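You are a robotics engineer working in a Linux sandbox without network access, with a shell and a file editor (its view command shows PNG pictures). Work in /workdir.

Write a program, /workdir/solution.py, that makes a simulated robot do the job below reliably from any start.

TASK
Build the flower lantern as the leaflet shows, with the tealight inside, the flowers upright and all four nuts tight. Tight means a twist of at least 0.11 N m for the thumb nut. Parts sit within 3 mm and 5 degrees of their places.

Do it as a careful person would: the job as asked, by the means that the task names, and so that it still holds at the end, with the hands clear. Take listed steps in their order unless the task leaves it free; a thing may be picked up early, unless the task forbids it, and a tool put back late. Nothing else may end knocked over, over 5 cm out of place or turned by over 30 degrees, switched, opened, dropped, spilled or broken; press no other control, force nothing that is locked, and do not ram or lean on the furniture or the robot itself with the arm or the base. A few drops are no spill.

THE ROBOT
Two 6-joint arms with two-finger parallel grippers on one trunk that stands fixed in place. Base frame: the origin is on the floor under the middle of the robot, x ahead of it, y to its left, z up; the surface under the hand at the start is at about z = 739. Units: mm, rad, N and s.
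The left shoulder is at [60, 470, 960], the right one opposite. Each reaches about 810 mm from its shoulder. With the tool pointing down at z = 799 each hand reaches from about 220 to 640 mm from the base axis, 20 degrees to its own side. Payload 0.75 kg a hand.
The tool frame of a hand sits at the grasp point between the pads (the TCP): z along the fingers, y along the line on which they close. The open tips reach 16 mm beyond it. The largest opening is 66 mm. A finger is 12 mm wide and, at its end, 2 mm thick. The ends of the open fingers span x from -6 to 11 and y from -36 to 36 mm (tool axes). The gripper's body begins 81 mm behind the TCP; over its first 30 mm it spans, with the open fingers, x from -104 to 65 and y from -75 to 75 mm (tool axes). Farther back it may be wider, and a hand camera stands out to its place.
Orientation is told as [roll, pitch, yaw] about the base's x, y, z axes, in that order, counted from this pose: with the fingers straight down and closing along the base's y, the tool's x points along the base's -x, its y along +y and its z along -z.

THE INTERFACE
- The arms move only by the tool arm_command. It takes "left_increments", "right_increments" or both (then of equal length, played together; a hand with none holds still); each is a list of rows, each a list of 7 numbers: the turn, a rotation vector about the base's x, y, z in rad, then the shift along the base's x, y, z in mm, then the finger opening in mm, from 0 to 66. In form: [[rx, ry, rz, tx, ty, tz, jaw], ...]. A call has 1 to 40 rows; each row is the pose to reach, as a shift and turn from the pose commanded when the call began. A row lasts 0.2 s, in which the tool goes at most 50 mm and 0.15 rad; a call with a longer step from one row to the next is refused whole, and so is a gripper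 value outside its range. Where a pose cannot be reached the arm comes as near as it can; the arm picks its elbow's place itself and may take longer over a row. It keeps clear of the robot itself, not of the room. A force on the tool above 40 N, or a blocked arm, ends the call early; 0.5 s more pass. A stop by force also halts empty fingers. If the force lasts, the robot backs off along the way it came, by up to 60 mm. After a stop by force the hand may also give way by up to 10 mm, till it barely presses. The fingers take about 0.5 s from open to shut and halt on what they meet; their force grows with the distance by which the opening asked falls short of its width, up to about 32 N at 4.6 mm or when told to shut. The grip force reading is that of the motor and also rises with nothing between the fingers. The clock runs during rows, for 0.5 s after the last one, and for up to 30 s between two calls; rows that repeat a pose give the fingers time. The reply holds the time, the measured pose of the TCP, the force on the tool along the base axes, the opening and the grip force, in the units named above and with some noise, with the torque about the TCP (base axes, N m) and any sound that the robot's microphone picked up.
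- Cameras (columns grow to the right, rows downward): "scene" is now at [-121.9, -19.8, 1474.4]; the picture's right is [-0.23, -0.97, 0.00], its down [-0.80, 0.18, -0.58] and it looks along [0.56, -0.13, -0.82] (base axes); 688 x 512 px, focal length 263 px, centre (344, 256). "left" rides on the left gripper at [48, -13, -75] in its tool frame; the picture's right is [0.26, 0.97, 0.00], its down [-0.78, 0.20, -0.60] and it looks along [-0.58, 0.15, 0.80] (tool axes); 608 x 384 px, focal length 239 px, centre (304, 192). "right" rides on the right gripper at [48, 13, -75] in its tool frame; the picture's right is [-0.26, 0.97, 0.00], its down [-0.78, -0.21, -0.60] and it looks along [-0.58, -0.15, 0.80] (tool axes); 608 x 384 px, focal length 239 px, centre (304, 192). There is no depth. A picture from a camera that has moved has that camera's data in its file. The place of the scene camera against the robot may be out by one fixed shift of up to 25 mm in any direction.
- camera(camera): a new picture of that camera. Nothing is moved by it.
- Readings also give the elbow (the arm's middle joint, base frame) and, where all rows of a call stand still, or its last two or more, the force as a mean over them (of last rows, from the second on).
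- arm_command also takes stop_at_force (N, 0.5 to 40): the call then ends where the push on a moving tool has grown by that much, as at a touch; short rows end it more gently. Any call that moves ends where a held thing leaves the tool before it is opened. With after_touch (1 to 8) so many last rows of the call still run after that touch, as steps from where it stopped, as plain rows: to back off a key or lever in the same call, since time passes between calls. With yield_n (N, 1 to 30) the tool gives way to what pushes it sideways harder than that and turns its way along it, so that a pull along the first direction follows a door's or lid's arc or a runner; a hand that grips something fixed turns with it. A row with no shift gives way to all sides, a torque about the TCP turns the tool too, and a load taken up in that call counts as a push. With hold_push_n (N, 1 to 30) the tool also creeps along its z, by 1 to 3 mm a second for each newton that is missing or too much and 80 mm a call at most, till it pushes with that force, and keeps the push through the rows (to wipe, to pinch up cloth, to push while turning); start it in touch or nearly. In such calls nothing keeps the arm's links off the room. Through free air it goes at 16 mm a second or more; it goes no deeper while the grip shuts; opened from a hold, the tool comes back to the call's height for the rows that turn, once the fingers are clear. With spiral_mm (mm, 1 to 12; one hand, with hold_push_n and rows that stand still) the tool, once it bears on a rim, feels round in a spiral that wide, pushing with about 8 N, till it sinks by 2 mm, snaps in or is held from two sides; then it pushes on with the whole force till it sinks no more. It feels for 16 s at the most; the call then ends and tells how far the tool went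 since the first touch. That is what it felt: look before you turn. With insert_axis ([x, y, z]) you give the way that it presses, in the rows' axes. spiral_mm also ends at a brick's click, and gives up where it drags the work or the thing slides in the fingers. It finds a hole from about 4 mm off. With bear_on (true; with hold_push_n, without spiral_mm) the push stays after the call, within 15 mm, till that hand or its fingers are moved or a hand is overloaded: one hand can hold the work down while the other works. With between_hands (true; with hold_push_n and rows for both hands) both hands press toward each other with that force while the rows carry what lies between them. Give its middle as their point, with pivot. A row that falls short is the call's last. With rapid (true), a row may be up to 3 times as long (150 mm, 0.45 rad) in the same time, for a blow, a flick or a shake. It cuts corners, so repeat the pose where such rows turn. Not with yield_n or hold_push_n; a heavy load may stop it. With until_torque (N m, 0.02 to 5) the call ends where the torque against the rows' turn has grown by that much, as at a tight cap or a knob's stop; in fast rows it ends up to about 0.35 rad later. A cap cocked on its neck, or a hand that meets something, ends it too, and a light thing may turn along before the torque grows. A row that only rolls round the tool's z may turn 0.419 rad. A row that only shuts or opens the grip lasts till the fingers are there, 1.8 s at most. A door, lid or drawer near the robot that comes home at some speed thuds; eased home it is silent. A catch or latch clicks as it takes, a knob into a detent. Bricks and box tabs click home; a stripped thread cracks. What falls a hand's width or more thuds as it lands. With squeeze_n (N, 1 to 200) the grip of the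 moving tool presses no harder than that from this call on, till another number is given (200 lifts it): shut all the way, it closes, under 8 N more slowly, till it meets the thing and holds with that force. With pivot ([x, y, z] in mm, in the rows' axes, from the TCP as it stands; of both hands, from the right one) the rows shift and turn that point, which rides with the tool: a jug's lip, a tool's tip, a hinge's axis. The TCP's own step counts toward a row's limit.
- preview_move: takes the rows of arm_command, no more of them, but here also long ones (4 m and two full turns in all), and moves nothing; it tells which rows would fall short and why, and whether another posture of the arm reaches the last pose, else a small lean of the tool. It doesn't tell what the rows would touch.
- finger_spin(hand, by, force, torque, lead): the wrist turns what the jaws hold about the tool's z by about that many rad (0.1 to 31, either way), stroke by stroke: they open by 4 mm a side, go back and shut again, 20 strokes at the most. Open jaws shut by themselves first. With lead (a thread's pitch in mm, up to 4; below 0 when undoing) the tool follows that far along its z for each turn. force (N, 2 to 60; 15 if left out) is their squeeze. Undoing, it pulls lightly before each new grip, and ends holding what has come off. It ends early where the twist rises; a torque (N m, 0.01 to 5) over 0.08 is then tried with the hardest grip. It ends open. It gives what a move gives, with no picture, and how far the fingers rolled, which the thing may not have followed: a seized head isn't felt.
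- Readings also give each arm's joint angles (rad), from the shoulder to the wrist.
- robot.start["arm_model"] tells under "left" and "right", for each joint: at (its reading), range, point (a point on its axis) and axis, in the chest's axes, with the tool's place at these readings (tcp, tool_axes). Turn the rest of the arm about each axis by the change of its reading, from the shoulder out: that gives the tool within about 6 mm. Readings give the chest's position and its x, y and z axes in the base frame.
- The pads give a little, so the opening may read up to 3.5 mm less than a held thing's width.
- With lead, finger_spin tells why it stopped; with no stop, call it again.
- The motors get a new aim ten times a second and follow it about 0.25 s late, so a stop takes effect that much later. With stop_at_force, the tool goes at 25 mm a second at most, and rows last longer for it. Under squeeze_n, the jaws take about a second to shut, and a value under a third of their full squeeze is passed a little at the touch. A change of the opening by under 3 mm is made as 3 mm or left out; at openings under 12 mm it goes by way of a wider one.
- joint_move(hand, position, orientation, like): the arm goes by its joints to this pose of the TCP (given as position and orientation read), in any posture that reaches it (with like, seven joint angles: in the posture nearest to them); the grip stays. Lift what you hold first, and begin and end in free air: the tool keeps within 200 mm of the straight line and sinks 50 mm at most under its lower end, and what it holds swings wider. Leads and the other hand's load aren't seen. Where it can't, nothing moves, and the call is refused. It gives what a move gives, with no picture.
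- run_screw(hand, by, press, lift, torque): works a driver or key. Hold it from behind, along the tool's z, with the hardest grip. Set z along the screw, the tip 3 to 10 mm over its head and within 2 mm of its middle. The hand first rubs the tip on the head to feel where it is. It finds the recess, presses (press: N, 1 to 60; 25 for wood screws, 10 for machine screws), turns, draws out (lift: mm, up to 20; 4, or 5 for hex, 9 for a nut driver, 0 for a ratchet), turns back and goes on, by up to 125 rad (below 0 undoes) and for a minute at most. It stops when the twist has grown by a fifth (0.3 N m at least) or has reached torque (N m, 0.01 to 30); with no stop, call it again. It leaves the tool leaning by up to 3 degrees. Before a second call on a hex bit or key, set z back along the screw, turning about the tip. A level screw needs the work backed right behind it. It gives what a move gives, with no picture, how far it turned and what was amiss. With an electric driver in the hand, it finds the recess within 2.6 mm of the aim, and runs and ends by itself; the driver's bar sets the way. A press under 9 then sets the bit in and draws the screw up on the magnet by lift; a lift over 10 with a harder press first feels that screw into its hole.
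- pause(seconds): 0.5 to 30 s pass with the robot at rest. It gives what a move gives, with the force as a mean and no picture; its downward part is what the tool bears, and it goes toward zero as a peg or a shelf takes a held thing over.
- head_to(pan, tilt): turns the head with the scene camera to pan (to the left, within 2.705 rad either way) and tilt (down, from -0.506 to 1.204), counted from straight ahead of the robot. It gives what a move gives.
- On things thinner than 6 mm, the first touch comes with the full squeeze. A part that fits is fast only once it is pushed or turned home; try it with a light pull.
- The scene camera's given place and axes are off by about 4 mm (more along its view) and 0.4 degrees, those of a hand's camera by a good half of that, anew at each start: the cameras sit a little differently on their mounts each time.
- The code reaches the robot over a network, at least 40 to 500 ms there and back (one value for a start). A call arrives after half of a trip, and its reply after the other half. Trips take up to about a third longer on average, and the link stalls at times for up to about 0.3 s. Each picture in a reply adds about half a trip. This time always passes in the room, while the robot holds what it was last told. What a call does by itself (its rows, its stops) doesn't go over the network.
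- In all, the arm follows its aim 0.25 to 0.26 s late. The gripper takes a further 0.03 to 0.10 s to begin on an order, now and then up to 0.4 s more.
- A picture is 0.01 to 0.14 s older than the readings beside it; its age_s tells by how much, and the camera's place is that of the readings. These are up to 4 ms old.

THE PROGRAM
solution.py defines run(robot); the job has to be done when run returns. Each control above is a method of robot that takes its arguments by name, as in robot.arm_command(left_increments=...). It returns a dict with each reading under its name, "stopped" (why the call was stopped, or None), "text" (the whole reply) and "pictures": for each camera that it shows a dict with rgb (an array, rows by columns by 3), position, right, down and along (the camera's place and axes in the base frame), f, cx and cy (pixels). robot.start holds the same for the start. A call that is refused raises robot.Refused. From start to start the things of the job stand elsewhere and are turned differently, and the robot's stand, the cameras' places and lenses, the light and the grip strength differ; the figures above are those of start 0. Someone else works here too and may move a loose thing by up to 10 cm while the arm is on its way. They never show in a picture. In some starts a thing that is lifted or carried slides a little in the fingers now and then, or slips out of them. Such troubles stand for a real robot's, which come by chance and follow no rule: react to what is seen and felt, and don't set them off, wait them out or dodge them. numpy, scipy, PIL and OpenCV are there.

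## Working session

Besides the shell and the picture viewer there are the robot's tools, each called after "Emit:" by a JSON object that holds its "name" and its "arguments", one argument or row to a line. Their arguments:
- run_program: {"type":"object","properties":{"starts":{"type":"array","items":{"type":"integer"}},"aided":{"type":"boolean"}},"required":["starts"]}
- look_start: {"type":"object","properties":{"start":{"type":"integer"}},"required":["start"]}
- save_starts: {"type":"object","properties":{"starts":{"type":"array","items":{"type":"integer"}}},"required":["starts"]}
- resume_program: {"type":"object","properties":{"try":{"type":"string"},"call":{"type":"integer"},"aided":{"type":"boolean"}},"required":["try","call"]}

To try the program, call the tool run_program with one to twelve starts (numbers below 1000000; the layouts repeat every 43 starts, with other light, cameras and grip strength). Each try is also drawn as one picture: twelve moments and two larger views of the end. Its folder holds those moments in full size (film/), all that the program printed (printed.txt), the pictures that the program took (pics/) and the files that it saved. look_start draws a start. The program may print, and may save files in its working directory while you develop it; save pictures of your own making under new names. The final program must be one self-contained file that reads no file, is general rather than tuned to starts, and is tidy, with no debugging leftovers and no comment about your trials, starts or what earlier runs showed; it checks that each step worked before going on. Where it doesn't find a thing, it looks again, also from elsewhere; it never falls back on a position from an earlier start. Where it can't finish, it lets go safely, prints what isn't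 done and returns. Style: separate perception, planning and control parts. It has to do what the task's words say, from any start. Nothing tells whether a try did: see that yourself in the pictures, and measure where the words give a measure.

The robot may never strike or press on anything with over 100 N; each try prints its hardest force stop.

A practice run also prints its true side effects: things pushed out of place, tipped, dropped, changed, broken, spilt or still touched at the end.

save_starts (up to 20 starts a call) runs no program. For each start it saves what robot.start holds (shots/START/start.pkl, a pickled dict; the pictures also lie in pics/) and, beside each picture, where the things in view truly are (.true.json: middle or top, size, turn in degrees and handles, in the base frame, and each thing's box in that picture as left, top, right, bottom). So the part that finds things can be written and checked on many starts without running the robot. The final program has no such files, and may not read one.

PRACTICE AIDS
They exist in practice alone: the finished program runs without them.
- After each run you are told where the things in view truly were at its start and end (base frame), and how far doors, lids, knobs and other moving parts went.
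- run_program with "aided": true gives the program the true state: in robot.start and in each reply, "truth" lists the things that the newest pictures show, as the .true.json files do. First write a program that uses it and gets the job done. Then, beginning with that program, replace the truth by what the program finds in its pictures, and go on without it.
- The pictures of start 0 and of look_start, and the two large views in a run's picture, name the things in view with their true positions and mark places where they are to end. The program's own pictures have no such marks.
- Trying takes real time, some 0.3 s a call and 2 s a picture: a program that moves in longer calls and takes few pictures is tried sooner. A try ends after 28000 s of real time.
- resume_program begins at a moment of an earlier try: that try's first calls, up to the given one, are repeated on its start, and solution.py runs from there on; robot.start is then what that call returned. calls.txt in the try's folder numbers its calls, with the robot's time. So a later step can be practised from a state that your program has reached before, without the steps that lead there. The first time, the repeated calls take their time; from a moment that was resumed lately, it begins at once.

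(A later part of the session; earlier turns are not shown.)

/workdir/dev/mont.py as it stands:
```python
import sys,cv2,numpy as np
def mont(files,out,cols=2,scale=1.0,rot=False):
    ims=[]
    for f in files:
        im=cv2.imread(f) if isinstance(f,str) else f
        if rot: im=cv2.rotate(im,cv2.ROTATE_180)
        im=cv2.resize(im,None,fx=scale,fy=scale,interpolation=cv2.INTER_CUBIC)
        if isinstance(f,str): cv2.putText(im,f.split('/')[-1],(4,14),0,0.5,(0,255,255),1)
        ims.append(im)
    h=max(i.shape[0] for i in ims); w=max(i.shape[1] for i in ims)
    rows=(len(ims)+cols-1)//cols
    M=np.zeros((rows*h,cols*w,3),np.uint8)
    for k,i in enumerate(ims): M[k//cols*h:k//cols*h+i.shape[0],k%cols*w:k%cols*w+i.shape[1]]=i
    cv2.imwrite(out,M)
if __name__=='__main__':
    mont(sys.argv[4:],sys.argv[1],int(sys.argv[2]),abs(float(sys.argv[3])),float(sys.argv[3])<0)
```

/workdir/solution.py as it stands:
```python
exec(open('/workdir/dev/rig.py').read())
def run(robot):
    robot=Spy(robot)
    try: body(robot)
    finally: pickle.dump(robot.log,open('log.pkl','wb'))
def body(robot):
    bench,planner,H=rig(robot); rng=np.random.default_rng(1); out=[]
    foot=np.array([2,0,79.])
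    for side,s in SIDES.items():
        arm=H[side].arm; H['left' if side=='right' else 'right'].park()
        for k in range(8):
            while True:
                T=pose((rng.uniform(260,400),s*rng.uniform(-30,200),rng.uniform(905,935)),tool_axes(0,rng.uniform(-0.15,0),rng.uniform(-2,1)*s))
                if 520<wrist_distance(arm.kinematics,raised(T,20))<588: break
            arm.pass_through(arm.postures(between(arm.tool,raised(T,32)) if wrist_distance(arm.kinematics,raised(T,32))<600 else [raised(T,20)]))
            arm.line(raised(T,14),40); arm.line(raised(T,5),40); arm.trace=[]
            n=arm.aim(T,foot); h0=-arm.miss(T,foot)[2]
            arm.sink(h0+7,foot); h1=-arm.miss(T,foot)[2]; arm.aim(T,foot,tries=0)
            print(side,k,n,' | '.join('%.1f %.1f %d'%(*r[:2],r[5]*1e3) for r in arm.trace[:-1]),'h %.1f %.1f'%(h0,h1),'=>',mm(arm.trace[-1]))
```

```bash
cd /workdir; cat dev/p5_world.py dev/p6_plan.py
```

```text
# ======================================================================================
# What is known of the bench
# ======================================================================================

RACK = Shape("rack", "tan", 4.0, 2).block((52, 18, 13)).finish()
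POST_TOP = POCKET_FLOOR + POST_HEIGHT

# Where the parts belong, in the base's frame, in the leaflet's order.
SEATS = {
    TEALIGHT: [pose(UP * BASE_TOP)],
    POST: [pose(place + UP * POCKET_FLOOR) for place in ROD_PLACES],
    PANE: [standing(0, 0, BASE_TOP, k * np.pi / 2) @ pose((0, 40, 0)) for k in range(4)],
    ROOF: [pose(UP * POST_TOP)],
    NUT: [pose(place + UP * (POST_TOP + ROOF_PLATE)) for place in ROD_PLACES],
}
# How far above its seat a part first meets what guides it there.
ENTRY = {TEALIGHT: RING_TOP - BASE_TOP, POST: ROD_TOP - POCKET_FLOOR, PANE: POST_TOP - BASE_TOP,
         ROOF: ROD_TOP - POST_TOP, NUT: ROD_TOP - POST_TOP - ROOF_PLATE}


class Part:
    """A thing at its pose; seat is its number among SEATS once it is built in."""

    def __init__(self, shape, T):
        self.shape, self.pose, self.seat = shape, T, None

    @property
    def middle(self):
        return apply(self.pose, self.shape.middle)

    @property
    def skin(self):
        return apply(self.pose, self.shape.skin)


class Bench:
    """The board, the parts and the panes' racks."""

    def __init__(self, board):
        self.board = board  # the pose of the middle of its top
        self.level = board[2, 3]
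        self.parts, self.racks = [], []

    @property
    def base(self):
        return self.loose(BASE)[0]

    def loose(self, shape=None):
        return [part for part in self.parts if shape in (None, part.shape) and part.seat is None]

    def built(self, shape=None):
        return [part for part in self.parts if shape in (None, part.shape) and part.seat is not None]

    def lantern(self):
        return [self.base, *self.built()]

    def open_seats(self, shape):
        return [k for k in range(len(SEATS[shape])) if k not in [part.seat for part in self.built(shape)]]

    def seat_pose(self, shape, seat):
        return self.base.pose @ SEATS[shape][seat]

    def others(self, *parts):
        return [part for part in self.parts + self.racks if part not in parts]

    def move_base(self, T):
        change = T @ inverse(self.base.pose)
        for part in self.lantern():
            part.pose = change @ part.pose

    def beyond_edge(self, points):
        """How far points lie outside the board's outline."""
        return (abs(apply(inverse(self.board), points)[..., :2]) - BOARD_SIZE[:2] / 2).max(-1)

    def height_over_ground(self, points):
        """The distance of points from the board or the table."""
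        over = points[..., 2] - self.level
        return np.minimum(np.maximum(over, self.beyond_edge(points)), over + BOARD_SIZE[2])

    def ceiling(self):
        """The height above which all is clear."""
        return max([self.level + ROD_TOP] + [part.pose[2, 3] + part.shape.height for part in self.built()]) + 18


# ======================================================================================
# Planning
# ======================================================================================

HAND_BLOCKS = (box((-25, 25), (-75, 75), (-100, -73)),     # the fingers' rail
               box((40, 65), (-33, 33), (-115, -72)),      # the camera
               box((-110, 65), (-28, 28), (-140, -93)),    # the brackets
               box((-35, 35), (-35, 35), (-240, -100)))    # the wrist
LEAST_JOINTS = np.array([-2.0, -1.6, 0.1, -2.6, 0.3, -2.9])
MOST_JOINTS = np.array([2.0, 1.15, 2.9, 2.6, 2.1, 2.9])
WRIST_REACH = 592.0
STAND_OFF = 45.0  # from where a thing is looked at before it is gripped


@functools.lru_cache
def hand_model(opening):
    """The planes of the hand's convex pieces, and points along their edges."""
    pieces = [finger_corners(opening, -1), finger_corners(opening, 1), *HAND_BLOCKS]
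    return [convex(corners) for corners in pieces], np.vstack(pieces)


class Grip:
    """A way to hold a shape: the tool's pose in the shape's frame, and the width between the pads."""

    def __init__(self, point, in_tool, width, tilt, yaw=0.0, gap=9.0):
        self.tool = pose(point, tool_axes(0, -tilt, yaw)) @ pose(-np.array(in_tool, float))
        self.width, self.tilt = width, tilt
        self.opening = min(FULL_OPENING, width + 2 * gap)


def tilts(least, most):
    return np.radians([t for t in (*range(-90, -10, 10), *range(-10, 30, 5), *range(30, 91, 10)) if least <= t <= most])


GRIPS = {
    POST: [Grip(UP * (POST_HEIGHT - 15), (2, 0, 6), POST_WIDTH, t) for t in tilts(-70, 70)],
    PANE: [Grip(UP * (PANE_HEIGHT - 12), (2, 0, 6), PANE_THICKNESS, t) for t in tilts(-30, 40)],
    ROOF: [Grip(UP * 22, (1, 0, 6), 2 * KNOB_RADIUS, t, yaw) for t in tilts(0, 30) for yaw in np.arange(4) * np.pi / 8],
    NUT: [Grip(UP * NUT_HEIGHT / 2, (0, 0, 12.5), 2 * NUT_RADIUS, t, gap=7) for t in tilts(-60, 60)],
    TEALIGHT: [Grip(UP * 15, (1.5, 0, 11), 2 * TEALIGHT_RADIUS, t) for t in tilts(-60, 60)],
}
MOST_TILT = {TEALIGHT: 0.1, POST: 0.6, PANE: 0.6, ROOF: 0.6, NUT: 0.0}  # of a grip to build in with


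@functools.lru_cache
def symmetries(shape):
    """The poses at which a shape looks as it does at the origin."""
    count = shape.turns or 24
    turns = [standing(0, 0, 0, k * 2 * np.pi / count) for k in range(count)]
    if shape in (POST, NUT):
        turns += [pose(UP * shape.height, rot_x(np.pi)) @ turn for turn in turns]
    return np.array(turns)


def backed(T, distance):
    return T @ pose((0, 0, -distance))


def wrist_distance(kinematics, tools):
    wrists = tools[..., :3, 3] - Kinematics.HAND * tools[..., :3, 2]
    return np.linalg.norm(wrists - apply(kinematics.stand, kinematics.shoulder), axis=-1)


def stretch_cost(distance):
    return np.where(distance < WRIST_REACH, (np.maximum(distance - 545, 0) / 25) ** 2, np.inf)


class Planner:
    """Chooses hands, grips, places and ways; a cost of infinity stands for impossible."""

    def __init__(self, bench, kinematics):
        self.bench, self.kinematics = bench, kinematics

    def clearance(self, T, opening, obstacles):
        """How far the hand at T stays from the obstacles' points, the ground and the leaflet."""
        solids, corners = hand_model(round(opening))
        corners = apply(T, corners)
        on_board = apply(inverse(self.bench.board), corners)
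        behind = BOARD_SIZE[0] / 2 + 45 + 0.5 * on_board[:, 2].clip(0) - on_board[:, 0]
        least = min(behind.min(), 3 * self.bench.height_over_ground(corners).min())
        points = obstacles[(obstacles > corners.min(0) - 20).all(1) & (obstacles < corners.max(0) + 20).all(1)]
        if len(points):
            points = apply(inverse(T), points)
            least = min(least, *(outside_by(planes, points).min() for planes in solids))
        return least

    def obstacles(self, *without):
        return np.vstack([part.skin for part in self.bench.others(*without)])

    def posture_cost(self, side, T):
        q = self.kinematics[side].reading_for(T)
        if q is None or (q < LEAST_JOINTS).any() or (q > MOST_JOINTS).any():
            return np.inf
        return 0.15 * q[5] ** 2 + 0.3 * q[3] ** 2

    def best_tool(self, side, tools, lift, opening, obstacles, back=0.0):
        """The cheapest of the tool poses, each also to be reached raised by lift and backed by back."""
        kinematics, lifted = self.kinematics[side], tools.copy()
        lifted[:, 2, 3] += lift
        lean = np.arccos(np.clip(-tools[:, 2, 2], -1, 1))
        costs = stretch_cost(np.max([wrist_distance(kinematics, T) for T in (tools, lifted, backed(tools, back))], 0))
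        costs = costs + np.where(lean < 1.1, (lean / 0.4) ** 2, np.inf)
        best = np.inf, None
        for k in np.argsort(costs):
            if costs[k] >= best[0]:
                break
            cost = costs[k] + max(self.posture_cost(side, T) for T in (tools[k], lifted[k]))
            if cost < best[0]:
                room = min(self.clearance(backed(tools[k], d), opening, obstacles) for d in {0, back / 2, back})
                cost += (6 / room) ** 2 if room > 1.5 else np.inf
                if cost < best[0]:
                    best = cost, tools[k]
        return best

    def taking(self, side, part, grip, obstacles):
        """The cost of taking a part with a grip, and the tool's pose for it."""
        tools = part.pose @ symmetries(part.shape) @ grip.tool
        return self.best_tool(side, tools, 25, grip.opening, obstacles, STAND_OFF)

    def putting(self, side, shape, places, held, width, lift, obstacles):
        """The cost of putting a shape, at held in the tool's frame, on the best of the places."""
        upright = [turn for turn in symmetries(shape) if turn[2, 2] > 0]
        tools = np.array([place @ turn @ inverse(held) for place in places for turn in upright])
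        return self.best_tool(side, tools, lift, width + 5, obstacles)

    def building(self, side, shape, seat, held, width, obstacles):
        return self.putting(side, shape, [self.bench.seat_pose(shape, seat)], held, width, ENTRY[shape] + 12, obstacles)

    def building_grips(self, shape, seats):
        """The (cost, side, grip, seat) with which the shape can be built in."""
        obstacles = self.obstacles()
        options = [(self.building(side, shape, seat, inverse(grip.tool), grip.width, obstacles)[0], side, grip, seat)
                   for side in SIDES for grip in GRIPS[shape] if abs(grip.tilt) <= MOST_TILT[shape] for seat in seats]
        return sorted((option for option in options if option[0] < np.inf), key=lambda option: option[0])

    def direct(self, parts, options):
        """The cheapest (part, side, grip, seat) that builds in one of the parts, or None."""
        best = np.inf, None
        for part in parts:
            obstacles, tried = self.obstacles(part), set()
            for cost, side, grip, seat in options:
                if cost < best[0] and (side, grip) not in tried:
                    tried.add((side, grip))
                    cost += self.taking(side, part, grip, obstacles)[0]
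                    if cost < best[0]:
                        best = cost, (part, side, grip, seat)
        return best[1]

    def lowest(self, T, load):
        """The height of the lowest point of the hand and of load, points in its frame."""
        return apply(T, np.vstack([hand_model(round(FULL_OPENING))[1], load]))[:, 2].min()

    def aloft(self, side, T, load):
        """T raised over all on the bench, and drawn toward the shoulder as far as that needs."""
        kinematics = self.kinematics[side]
        T = raised(T, max(0, self.bench.ceiling() - self.lowest(T, load)))
        inward = unit((kinematics.shoulder - T[:3, 3] + Kinematics.HAND * T[:3, 2]) * [1, 1, 0])
        while wrist_distance(kinematics, T) > WRIST_REACH + 4:
            T = shifted(T, 2 * inward)
        return T

    def way(self, side, start, goal, load):
        """Tool poses that lead from start to goal: up, across and down, unless it is near."""
        step = difference(goal, start)
        if np.hypot(*step[:2]) < 12 and np.linalg.norm(step[3:]) < 0.12:
            return between(start, goal)
        kinematics = self.kinematics[side]
        up, over = (self.aloft(side, T, load) for T in (start, goal))
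        a, b = (kinematics.reading_for(T) for T in (up, over))
        across = [self.aloft(side, kinematics.true_tool(q), load) for q in np.linspace(a, b, 2 + int(abs(b - a).max() / 0.15))]
        return between(start, up) + across[1:] + between(over, goal)
```

```bash
cd /workdir; cat dev/p7_arm.py dev/p8_skills.py
```

```text
# ======================================================================================
# Control: one arm
# ======================================================================================

class Arm:
    """Moves a tool to true poses, making up for the friction in the arm's joints."""

    # How far a joint's command must turn back before the joint follows.
    SLACK = np.array([0.0045, 0.030, 0.013, 0.007, 0.007, 0.007])

    def __init__(self, robot, side):
        self.robot, self.side = robot, side
        mount = inverse(self.read_pose(robot.start)) @ camera_pose(robot.start["pictures"][side])
        self.kinematics = Kinematics((60, 470 * SIDES[side], 960), mount)
        self.lead = np.zeros(6)  # where each command stands within that slack
        self.jaw = FULL_OPENING
        self.balance = np.ones(3)
        self.read(robot.start)

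    def read_pose(self, reply):
        return pose(reply[self.side + "_position"], tool_axes(*reply[self.side + "_orientation"]))

    def read(self, reply):
        self.reply = reply
        self.joints = self.kinematics.solve(self.read_pose(reply))
        self.opening = reply[self.side + "_grip_width"]
        self.force = np.array(reply.get(self.side + "_mean force", reply[self.side + "_ft_force"]))

    @property
    def tool(self):
        return self.kinematics.true_tool(self.joints)

    def look(self):
        view = View(self.robot.camera(camera=self.side)["pictures"][self.side], self.side, self.kinematics, self.opening)
        view.balance = self.balance
        return view

    def postures(self, poses):
        postures = [self.kinematics.reading_for(T) for T in poses]
        if any(q is None for q in postures):
            raise Trouble(f"a pose is out of the {self.side} arm's reach")
        return postures

    def commands(self, postures, speed):
        """Commanded joint angles, row by row, that lead the joints through the postures."""
        stations, lead = [self.joints + self.lead], self.lead
        for before, q in zip([self.joints, *postures], postures):
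            lead = np.where(abs(q - before) > 4e-4, np.sign(q - before) * self.SLACK / 2, lead)
            stations.append(q + lead)
        fine = np.vstack([stations[0], *(np.linspace(a, b, 2 + int(abs(b - a).max() / 0.05))[1:]
                                         for a, b in zip(stations, stations[1:]))])
        tools = [self.kinematics.forward(q) for q in fine]
        steps = np.array([difference(b, a) for a, b in zip(tools, tools[1:])])
        cost = np.maximum(np.linalg.norm(steps[:, :3], axis=1) / (0.2 * speed), np.linalg.norm(steps[:, 3:], axis=1) / 0.135)
        reached = np.r_[0, np.cumsum(cost + 1e-9)]
        marks = np.linspace(0, reached[-1], int(reached[-1]) + 2)
        if len(marks) > 2:
            marks = np.insert(marks, -1, 0.25 * marks[-2] + 0.75 * marks[-1])
        return np.array([np.interp(marks, reached, column) for column in fine.T]).T

    def rows(self, commands):
        origin = self.kinematics.forward(commands[0])
        steps = [difference(self.kinematics.forward(q), origin) for q in commands[1:]]
        return [[*map(float, step[3:]), *map(float, step[:3]), float(self.jaw)] for step in steps]

    def follow(self, commands, reply):
        """Takes in the reply to the commands."""
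        before = self.joints
        self.read(reply)
        went = self.joints - before
        slack = np.clip(commands[-1] - self.joints, -self.SLACK / 2, self.SLACK / 2)
        last = commands[-1] - commands[max(len(commands) - 3, 0)]
        self.lead = np.where((abs(went) > 0.004) & (went * last > 0), np.sign(went) * self.SLACK / 2, slack)
        if reply["stopped"]:
            self.lead = np.zeros(6)

    def send(self, commands, **options):
        for first in range(0, len(commands) - 1, 38):
            chunk = commands[first:first + 39]
            self.follow(chunk, self.robot.arm_command(**{self.side + "_increments": self.rows(chunk)}, **options))
            if self.reply["stopped"]:
                break
        return self.reply["stopped"]

    def pass_through(self, postures, speed=200, **options):
        stopped = self.send(self.commands(postures, speed), **options)
        if stopped and not options:
            raise Trouble(f"the {self.side} arm was stopped: {stopped}")
        return stopped

    def line(self, T, speed=100, **options):
        return self.pass_through(self.postures(between(self.tool, T)), speed, **options)

    def stay(self, rows=1, **options):
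        return self.send(np.tile(self.joints + self.lead, (rows + 1, 1)), **options)

    def set_jaw(self, opening, **options):
        self.jaw = float(np.clip(opening, 0, FULL_OPENING))
        self.stay(**options)

    def miss(self, T, point):
        """By what shift of the point (given in the tool's frame) and what turn the tool misses T."""
        return difference(T @ pose(point), self.tool @ pose(point))

    def settle(self, T, point=(0, 0, 0), across=0.5, along=1.5, angle=0.012, tries=8):
        """Nudges the joints until the point lies within across (level) and along (in height) of its place."""
        allowed = np.array([across, across, along, angle, angle, angle])
        for _ in range(tries):
            miss = self.miss(T, point)
            if (np.hypot(*miss[:2]) < across) and (abs(miss) < allowed).all():
                return True
            self.nudge(miss, point, allowed)
        return False

    def nudge(self, miss, point, allowed):
        """One small step, preferring joints that need not turn back."""
        q = self.joints + self.kinematics.deviation(self.joints)
        slopes = self.kinematics.jacobian(q, apply(self.kinematics.forward(q), point)) / allowed[:, None]
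        best = None
        for used in itertools.product((True, False), repeat=6):
            used, step = np.array(used), np.zeros(6)
            part = slopes[:, used]
            step[used] = np.linalg.solve(part.T @ part + np.eye(used.sum()) / 0.1 ** 2, part.T @ (miss / allowed))
            take_up = abs(np.sign(step) * self.SLACK / 2 - self.lead)
            scatter = (0.1 * self.SLACK.clip(max=0.012) + 0.12 * take_up) * used * np.linalg.norm(slopes, axis=0)
            cost = ((slopes @ step - miss / allowed) ** 2).sum() + (scatter ** 2).sum()
            if used.any() and (best is None or cost < best[0]):
                best = cost, step
        step = best[1]
        start = self.joints + self.lead
        lead = np.where(step != 0, np.sign(step) * self.SLACK / 2, self.lead)
        goal = self.joints + step + lead
        self.send(np.linspace(start, goal, 2 + int(abs(goal - start).max() / 0.04)))

    def slopes(self, point):
        """How each joint shifts the point and turns the tool."""
        q = self.joints + self.kinematics.deviation(self.joints)
        return self.kinematics.jacobian(q, apply(self.kinematics.forward(q), point))

    def step(self, change):
        """Turns some joints; the others' commands go to the middle of their slack, where they rest."""
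        lead = np.sign(change) * self.SLACK / 2
        if change[1] == 0:
            lead[1] = self.lead[1]
        start, goal = self.joints + self.lead, self.joints + change + lead
        self.send(np.linspace(start, goal, 2 + int(abs(goal - start).max() / 0.03)))

    def aim(self, T, point, across=0.5, angle=0.025, tries=8):
        """Nudges waist and wrist until the shoulder alone would bring the point to its place at T."""
        allowed = np.array([across, across, 1.0, angle, angle, angle / 2])
        for k in range(tries + 1):
            slopes, miss = self.slopes(point), self.miss(T, point)
            sweep = slopes[:, 1] / slopes[2, 1]
            slopes, miss = (slopes - np.outer(sweep, slopes[2])) / allowed[:, None], (miss - sweep * miss[2]) / allowed
            self.trace.append(miss * allowed)
            if k == tries or (np.hypot(*miss[:2]) < 1 and abs(miss[5]) < 1):
                return k
            options = []
            for used in ([0], [3], [4], [0, 4], [3, 4], [], [0, 3, 4]):
                for used in (used, used + [5]):
                    change = np.zeros(6)
                    change[used] = np.linalg.lstsq(slopes[:, used], miss, rcond=None)[0]
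                    options.append((((slopes @ change - miss) ** 2).sum() + 0.4 * len(used) + 9 * (not used), change))
            self.step(min(options, key=lambda option: option[0])[1])

    def sink(self, depth, point):
        """Lowers the point with the shoulder alone, which leads it steadily."""
        self.step(np.eye(6)[1] * -depth / self.slopes(point)[2, 1])


# ======================================================================================
# Control: the hands' skills
# ======================================================================================

PARKED = {side: pose((260, 440 * sign, 1000), POINTING_DOWN) for side, sign in SIDES.items()}


class Hand:
    """An arm that takes, carries and puts the bench's parts."""

    def __init__(self, arm, bench, planner):
        self.arm, self.side, self.bench, self.planner = arm, arm.side, bench, planner
        self.part = self.held = self.width = None  # what it holds, at which pose in the tool's frame

    def travel(self, T):
        load = np.zeros((0, 3)) if self.part is None else apply(self.held, self.part.shape.skin[::7])
        self.arm.pass_through(self.arm.postures(self.planner.way(self.side, self.arm.tool, T, load)))
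        self.carry()

    def park(self):
        if np.linalg.norm(difference(self.arm.tool, PARKED[self.side])[:3]) > 40:
            self.travel(PARKED[self.side])

    def carry(self):
        if self.part is not None:
            self.part.pose = self.arm.tool @ self.held

    def locate(self, part, views, shift=3.0):
        """Corrects the pose of a part that stands on the bench."""
        flat = tilt_of(part.pose) < 0.1
        lean = 0.03 if part.shape is PANE else 0.003 if flat else 0.1
        spread = spread_of([shift, shift, 0.4 if flat else 1.5], [lean, lean, shift / max(part.shape.radius, 40)])
        group = self.bench.lantern() if part.shape is BASE else [part]
        riders = [Part(rider.shape, inverse(part.pose) @ rider.pose) for rider in group[1:]]
        others = self.bench.others(*group)
        fit = fit_shape(part.shape, part.pose, spread, views, others, riders=riders)
        log("   locate", part.shape.name, txt(fit.pose), mm(difference(fit.pose, part.pose)), "%.2f %d" % (fit.support, fit.seen))
        debug(views[-1], part.shape, fit.pose, others, False, riders)
        if fit.seen < 60:
            return
        if fit.support < 0.5:
            raise Trouble(f"the {part.shape.name} is not where it was")
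        if part.shape is BASE:
            self.bench.move_base(fit.pose)
        part.pose = fit.pose

    def feel_held(self, view):
        """Corrects the pose of the held part in the tool's frame."""
        fit = fit_held(self.part.shape, self.held, view)
        log("   held", mm(difference(fit.pose, self.held)), "%.2f %d" % (fit.support, fit.seen))
        debug(view, self.part.shape, fit.pose, (), True)
        self.held = fit.pose
        self.carry()

    def take(self, part, grip):
        arm = self.arm
        tool = self.planner.taking(self.side, part, grip, self.planner.obstacles(part))[1]
        in_part = inverse(part.pose) @ tool
        arm.jaw = grip.opening
        self.travel(backed(tool, STAND_OFF))
        self.locate(part, [arm.look()])
        tool = part.pose @ in_part
        arm.line(backed(tool, 22))
        arm.line(backed(tool, 5), 60)
        arm.settle(tool, across=1.0, along=1.0, angle=0.02, tries=3)
        log("   at grip", mm(arm.miss(tool, (0, 0, 0))))
        arm.set_jaw(0)
        log("   width", arm.opening)
        if abs(arm.opening - grip.width + 1) > 2.5:
            raise Trouble(f"the grip missed the {part.shape.name}")
        self.part, self.width = part, grip.width
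        self.held = inverse(arm.tool) @ tool @ inverse(grip.tool)
        arm.line(raised(arm.tool, 25), 60)
        self.feel_held(arm.look())

    def let_go(self, gap=2.5):
        self.carry()
        self.arm.set_jaw(self.width + 2 * gap)
        self.part = None

    def viewpoint(self, near, group):
        """A pose level with near from which the camera shows the part well."""
        kinematics, best = self.arm.kinematics, (-np.inf, near)
        for shift in np.vstack([np.zeros(3), *(radius * ring_directions(8) for radius in (45, 90, 135))]):
            T = shifted(near, shift)
            if wrist_distance(kinematics, T) < WRIST_REACH:
                view = self.last_view.moved_to(T)
                others = self.bench.others(*group, self.part) + ([Part(self.part.shape, T @ self.held)] if self.part else [])
                length = np.minimum(group_edges(group, np.eye(4), view, others, False)[4], 3).sum()
                best = max(best, (min(length, 800) - 3 * np.linalg.norm(shift), T), key=lambda pair: pair[0])
        return best[1]

    def press(self, T, depth, speed=20, **options):
        """Goes down to depth below T; returns how far above T the tool then is."""
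        self.arm.line(raised(T, -depth), speed, **options)
        self.carry()
        return self.arm.tool[2, 3] - T[2, 3]

    def bring(self, seat):
        """Brings the held part near its seat and returns its pose there in the base's frame."""
        arm, bench, shape = self.arm, self.bench, self.part.shape
        tool = self.planner.building(self.side, shape, seat, self.held, self.width, self.planner.obstacles(self.part))[1]
        if tool is None:
            raise Trouble(f"the {shape.name} can't be built in as it is held")
        in_base = inverse(bench.base.pose) @ tool @ self.held
        self.last_view = arm.look()
        self.travel(self.viewpoint(self.planner.aloft(self.side, raised(tool, ENTRY[shape] + 12), apply(self.held, shape.skin[::7])), bench.lantern()))
        self.check_aim(3.0)
        return in_base

    def check_aim(self, shift):
        view = self.arm.look()
        self.feel_held(view)
        self.locate(self.bench.base, [view], shift)

    def enter(self, in_base):
        """Sets the held part into what guides it to its seat."""
        arm, shape = self.arm, self.part.shape
        aim = lambda height: raised(self.bench.base.pose @ in_base @ inverse(self.held), ENTRY[shape] + height)
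        self.travel(aim(16))
        for offset in np.vstack([np.zeros((2, 3)), 1.0 * ring_directions(4), 2.0 * ring_directions(4)]):
            arm.line(aim(7), 20)
            self.carry()
            self.check_aim(1.0)
            foot = self.held[:3, 3]
            arm.line(shifted(aim(3), offset), 20)
            arm.settle(shifted(aim(3), offset), foot, across=0.7, tries=4)
            log("   above", mm(arm.miss(shifted(aim(3), offset), foot)), arm.force)
            before = arm.force[2]
            left = self.press(shifted(aim(0), offset), 8)
            log("   in", left, mm(arm.miss(aim(0), foot)), arm.force)
            if left < -3.5 and arm.force[2] < 9:
                return aim(-ENTRY[shape])
            debug(arm.look(), shape, self.held, (), True)
            arm.line(aim(14), 30)
        raise Trouble(f"the {shape.name} doesn't go in")
```

```bash
cd /workdir; cat dev/lib.py dev/rig.py dev/views.py dev/off.py; cat runs/021_start3/solution.py
```

```text
# dev helper: exec all parts
import glob,sys,os,pickle,time
sys.path.insert(0,'/workdir/dev')
for _f in sorted(glob.glob('/workdir/dev/p[0-9]*.py')): exec(compile(open(_f).read(),_f,'exec'))
from mont import mont
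np.set_printoptions(precision=2,suppress=True,linewidth=200)
class Thing:
    def __init__(s,shape,T): s.shape=shape; s.pose=T
def show(view,shape,T,others=(),held=False,size=450,r=None,gamma=0.7,more=(),riders=()):
    px=group_edges([Part(shape,np.eye(4)),*riders],T,view,others,held)[0]
    W=view.tool@T if held else T
    if len(px): c=(px.min(0)+px.max(0))/2; r=r or (px.max(0)-px.min(0)).max()/2+12
    else: c=view.project(W[:3,3])[0]; r=r or 80
    s=size/2/r; M=np.array([[s,0,size/2-c[0]*s],[0,s,size/2-c[1]*s]])
    im=cv2.warpAffine(view.rgb[...,::-1].copy(),M,(size,size),flags=cv2.INTER_CUBIC); im=((im/255.)**gamma*255).astype(np.uint8)
    for pts,col in [(px,(0,255,0))]+[(expected_edges(a,b,view,(),h)[0],(255,255,0)) for a,b,h in more]:
        for p in pts: cv2.circle(im,tuple(int(round(a*16)) for a in (p-c)*s+size/2),14,col,-1,cv2.LINE_AA,4)
    return im
def txt(T): return "(%.2f %.2f %.2f yaw %.2f tilt %.2f)"%(*T[:3,3],np.degrees(yaw_of(T)),np.degrees(tilt_of(T)))
def classpic(v):
    c=v.colours.astype(np.float32)/255; pal=np.array([[0,60,160],[255,80,255],[0,255,255],[255,255,255],[90,130,110]],np.float32)
    im=np.clip(np.tensordot(c[[0,1,3,4,5]].transpose(1,2,0),pal,1),0,255); im[v.free==0]*=0.4; return im.astype(np.uint8)
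def mm(d): return (d*[1,1,1,1e3,1e3,1e3]).round(2)
# dev helper for experiments: calibrated arms (cached per start), logging
exec(open('/workdir/dev/lib.py').read())
import re
from views import SURVEY
START=int(re.search(r'start(\d+)',os.getcwd()).group(1)) if 'start' in os.getcwd() else None
class Spy:
    def __init__(s,r): s.r=r; s.start=r.start; s.Refused=r.Refused; s.truth={}; s.note(r.start); s.t=0; s.n=0; s.log=[]
    def fix_start(s):
        if 'left_position' not in s.start or not all(k in s.start.get('pictures',{}) for k in SIDES):
            s.start=dict(s.pause(seconds=0.5)); s.start['pictures']={k:s.camera(camera=k)['pictures'][k] for k in SIDES}
    def note(s,rep):
        T=rep.get('truth')
        if T: s.last_truth=T if isinstance(T,list) else sum(T.values(),[])
        s.t=rep.get('t',0)
    def __getattr__(s,n):
        f=getattr(s.r,n)
        def g(**k):
            rep=f(**k); s.note(rep); s.n+=1
            if n!='camera': s.log.append((n,k,{a:b for a,b in rep.items() if a not in('pictures','truth')}))
            return rep
        return g
def truths(robot,name):
    return list({tuple(t['centre']):t for t in robot.last_truth if name in t['name']}.values())
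def brief(robot,name): return [(t['centre'],t['yaw'],t['tilt']) for t in truths(robot,name)]
def setup(robot):
    robot.fix_start()
    A={k:Arm(robot,k) for k in SIDES}; fn='/workdir/dev/cal/%d.pkl'%START
    if not os.path.exists(fn):
        V=[]
        for x,y,z,r,p,w in SURVEY:
            for k,s in SIDES.items():
                A[k].pass_through(A[k].postures([pose((x,y*s,z),tool_axes(r*s,p,w*s))])); V.append(A[k].look())
        calibrate(V,[v.free for v in V])
        b=truths(robot,'board') or [t for t in (robot.start['truth'] if isinstance(robot.start['truth'],list) else sum(robot.start['truth'].values(),[])) if 'board' in t['name']]
        b=b[0]['centre']
        f=fit_shape(BOARD,standing(b[0],b[1],739),spread_of([6,6,3],[0.01,0.01,0.01]),V); print('board',txt(f.pose),f.support)
        S=standing(b[0],b[1],750.4)@inverse(f.pose@pose((0,0,11)))
        os.makedirs('/workdir/dev/cal',exist_ok=True); pickle.dump({k:(A[k].kinematics.errors,S) for k in A},open(fn,'wb'))
    E=pickle.load(open(fn,'rb'))
    for k in A: A[k].kinematics.errors,A[k].kinematics.stand=E[k]
    return A
SHOTS=[]
def shot(im,text=''):
    im=im.copy(); cv2.putText(im,text,(4,16),0,0.55,(0,255,255),2); SHOTS.append(im)
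def finish(cols=4):
    if SHOTS: mont(SHOTS,'/tmp/run.png',cols)
def look_from(side,eye,target,roll):
    s=SIDES[side]; d=unit(np.array([-0.25,0.067*s,0.96])); R0=tool_axes(0,0,roll)
    R=turn_between(R0@d,unit(np.array(target,float)-eye))@R0
    return pose(eye-R@np.array([48,-13*s,-75.]),R)
def fly(arm,T,**k): arm.pass_through(arm.postures([T]),**k)
def crop(v,c,r=45,size=450):
    p,d=v.project(np.array(c,float)); rp=r*v.f/d; s=size/2/rp; M=np.array([[s,0,size/2-p[0]*s],[0,s,size/2-p[1]*s]])
    im=cv2.warpAffine(v.rgb[...,::-1].copy(),M,(size,size),flags=cv2.INTER_CUBIC); return ((im[::-1,::-1]/255.)**0.7*255).astype(np.uint8)
def mm(d): return (d*[1,1,1,1e3,1e3,1e3]).round(2)
def grip_of(point,yaw,tilt,x=2.0):
    """tool pose in the part's frame"""
    return pose(point,tool_axes(0,-tilt,yaw))@pose((-x,0,0))
log=print
DEBUG=[True]
def debug(view,shape,T,others,held,riders=()):
    if DEBUG[0]: shot(show(view,shape,T,others,held,size=360,riders=riders),shape.name+(' held' if held else ''))
NAMES={'lantern base':BASE,'battery tealight':TEALIGHT,'lantern roof':ROOF,'grooved post':POST,'flower pane':PANE,'thumb nut':NUT}
def true_bench():
    from tab import truth
    cwd=os.getcwd(); os.chdir('/workdir'); T=truth(START%43); os.chdir(cwd)
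    b=[t for t in T if 'board' in t['name']][0]['centre']; bench=Bench(standing(b[0],b[1],750.4))
    for t in T:
        if t['name'] in NAMES:
            sh=NAMES[t['name']]; bench.parts.append(Part(sh,standing(*t['centre'][:2],750.4,np.radians(t['yaw']))))
            if sh is PANE: bench.racks.append(Part(RACK,bench.parts[-1].pose))
    return bench
def save_state(name,bench,H): pickle.dump(([(p.shape.name,p.pose,p.seat) for p in bench.parts],{k:(h.arm.lead,h.arm.jaw) for k,h in H.items()}),open('/workdir/dev/cal/state_%d_%s.pkl'%(START,name),'wb'))
def load_state(name,bench,H):
    P,a=pickle.load(open('/workdir/dev/cal/state_%d_%s.pkl'%(START,name),'rb')); S={s.name:s for s in NAMES.values()}; bench.parts=[]
    for n,T,seat in P: bench.parts.append(Part(S[n],T)); bench.parts[-1].seat=seat
    for k in H: H[k].arm.lead,H[k].arm.jaw=a[k]
def rig(robot):
    A=setup(robot); bench=true_bench(); planner=Planner(bench,{k:A[k].kinematics for k in A})
    return bench,planner,{k:Hand(A[k],bench,planner) for k in A}
SURVEY=[(300,330,1000,0,0.2,-0.2),(430,340,980,0.1,-0.1,0.6),(540,300,965,0,-0.35,-0.3),(520,150,965,-0.35,-0.4,-0.9),(430,130,990,-0.35,-0.1,-1.6),
(400,200,950,0.05,0.15,-2.3),(290,130,1020,-0.25,0.1,-1.2),(250,130,980,-0.1,0.15,-0.3),(350,150,950,0.2,-0.2,0.5),(450,140,950,-0.15,-0.25,0.0),(400,250,1040,0,0,-0.6)]
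# offline: views of a run's pictures with the cached calibration
exec(open('/workdir/dev/lib.py').read())
import json,re
class FakeRobot:
    def __init__(s,start): s.start=start
def offline_kin(start):
    st=pickle.load(open('/workdir/shots/%d/start.pkl'%start,'rb')); E=pickle.load(open('/workdir/dev/cal/%d.pkl'%start,'rb')); K={}
    for k in SIDES: K[k]=Arm(FakeRobot(st),k).kinematics; K[k].errors,K[k].stand=E[k]
    return K
def load_view(run,n,K,opening):
    f=glob.glob('/workdir/runs/%s/pics/%03d_*.json'%(run,n))[0]; side=re.search(r'_(left|right)\.json',f).group(1)
    p=json.load(open(f)); p['rgb']=cv2.imread(f[:-4]+'png')[...,::-1].copy(); return View(p,side,K[side],opening)
exec(open('/workdir/dev/rig.py').read())
def run(robot):
    robot=Spy(robot)
    try: body(robot)
    finally: finish(5); pickle.dump(robot.log,open('log.pkl','wb'))
def body(robot):
    global log
    bench,planner,H=rig(robot); load_state('posts',bench,H)
    for p in bench.built(POST): p.pose=bench.seat_pose(POST,p.seat)
    for n,shape in enumerate([PANE]*4+[ROOF,NUT]):
        DEBUG[0]=n in(4,5)
        t=time.time(); opts=planner.building_grips(shape,bench.open_seats(shape)); plan=planner.direct(bench.loose(shape),opts)
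        if plan is None: print('no plan',shape.name,[(round(o[0],1),o[1],round(o[2].tilt,2)) for o in opts]); continue
        part,side,grip,seat=plan; h=H[side]; arm=h.arm
        print(shape.name,side,grip.tilt,seat,'plan %.1fs'%(time.time()-t),'t',arm.reply['t'])
        H['left' if side=='right' else 'right'].park()
        h.take(part,grip)
        if shape is NUT: nut(robot,h,seat); continue
        tool=h.enter(h.bring(seat)); p=h.held[:3,3]
        if ENTRY[shape]>20: print('   down',h.press(tool,-8,stop_at_force=10),mm(arm.miss(tool,p)),arm.force,arm.reply['stopped'])
        print('   seat',h.press(tool,5),mm(arm.miss(tool,p)),arm.force)
        h.let_go(5 if shape is ROOF else 2.5); part.seat=seat; print('   open',mm(arm.miss(tool,p)))
        part.pose=bench.seat_pose(shape,seat)
        arm.line(raised(tool,45),60); h.locate(bench.base,[arm.look()],1.5); print('   rel',brief(robot,'base'),brief(robot,shape.name))
        if shape is ROOF: save_state('roof',bench,H); print('calls',robot.n)
def nut(robot,h,seat):
    arm=h.arm; bench=h.bench; in_base=h.bring(seat)
    aim=lambda height: raised(bench.base.pose@in_base@inverse(h.held),ENTRY[NUT]+height)
    h.travel(aim(16)); arm.line(aim(7),20); h.carry(); h.check_aim(1.0); foot=h.held[:3,3]; print('foot',foot)
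    arm.line(aim(3),20); arm.settle(aim(3),foot,across=0.6,tries=5); print('above',mm(arm.miss(aim(3),foot)))
    print('touch',h.press(aim(0),4),mm(arm.miss(aim(0),foot)),arm.force)
    debug(arm.look(),NUT,h.held,(),True); print(truths(robot,'nut'))
    for k in range(6):
        r=robot.finger_spin(hand=h.side,by=12,force=15,torque=0.15,lead=0.8); arm.read(r); print(r['text'] if k==0 else [l for l in r['text'].split('\n') if not l.startswith(('left','right','chest','head'))],mm(arm.miss(aim(0),foot)),arm.opening)
        debug(arm.look(),NUT,h.held,(),True); print([(t['centre'],t['yaw'],t['tilt']) for t in truths(robot,'nut') if t['centre'][2]>800],brief(robot,'base'))
        if r['stopped']: break
```

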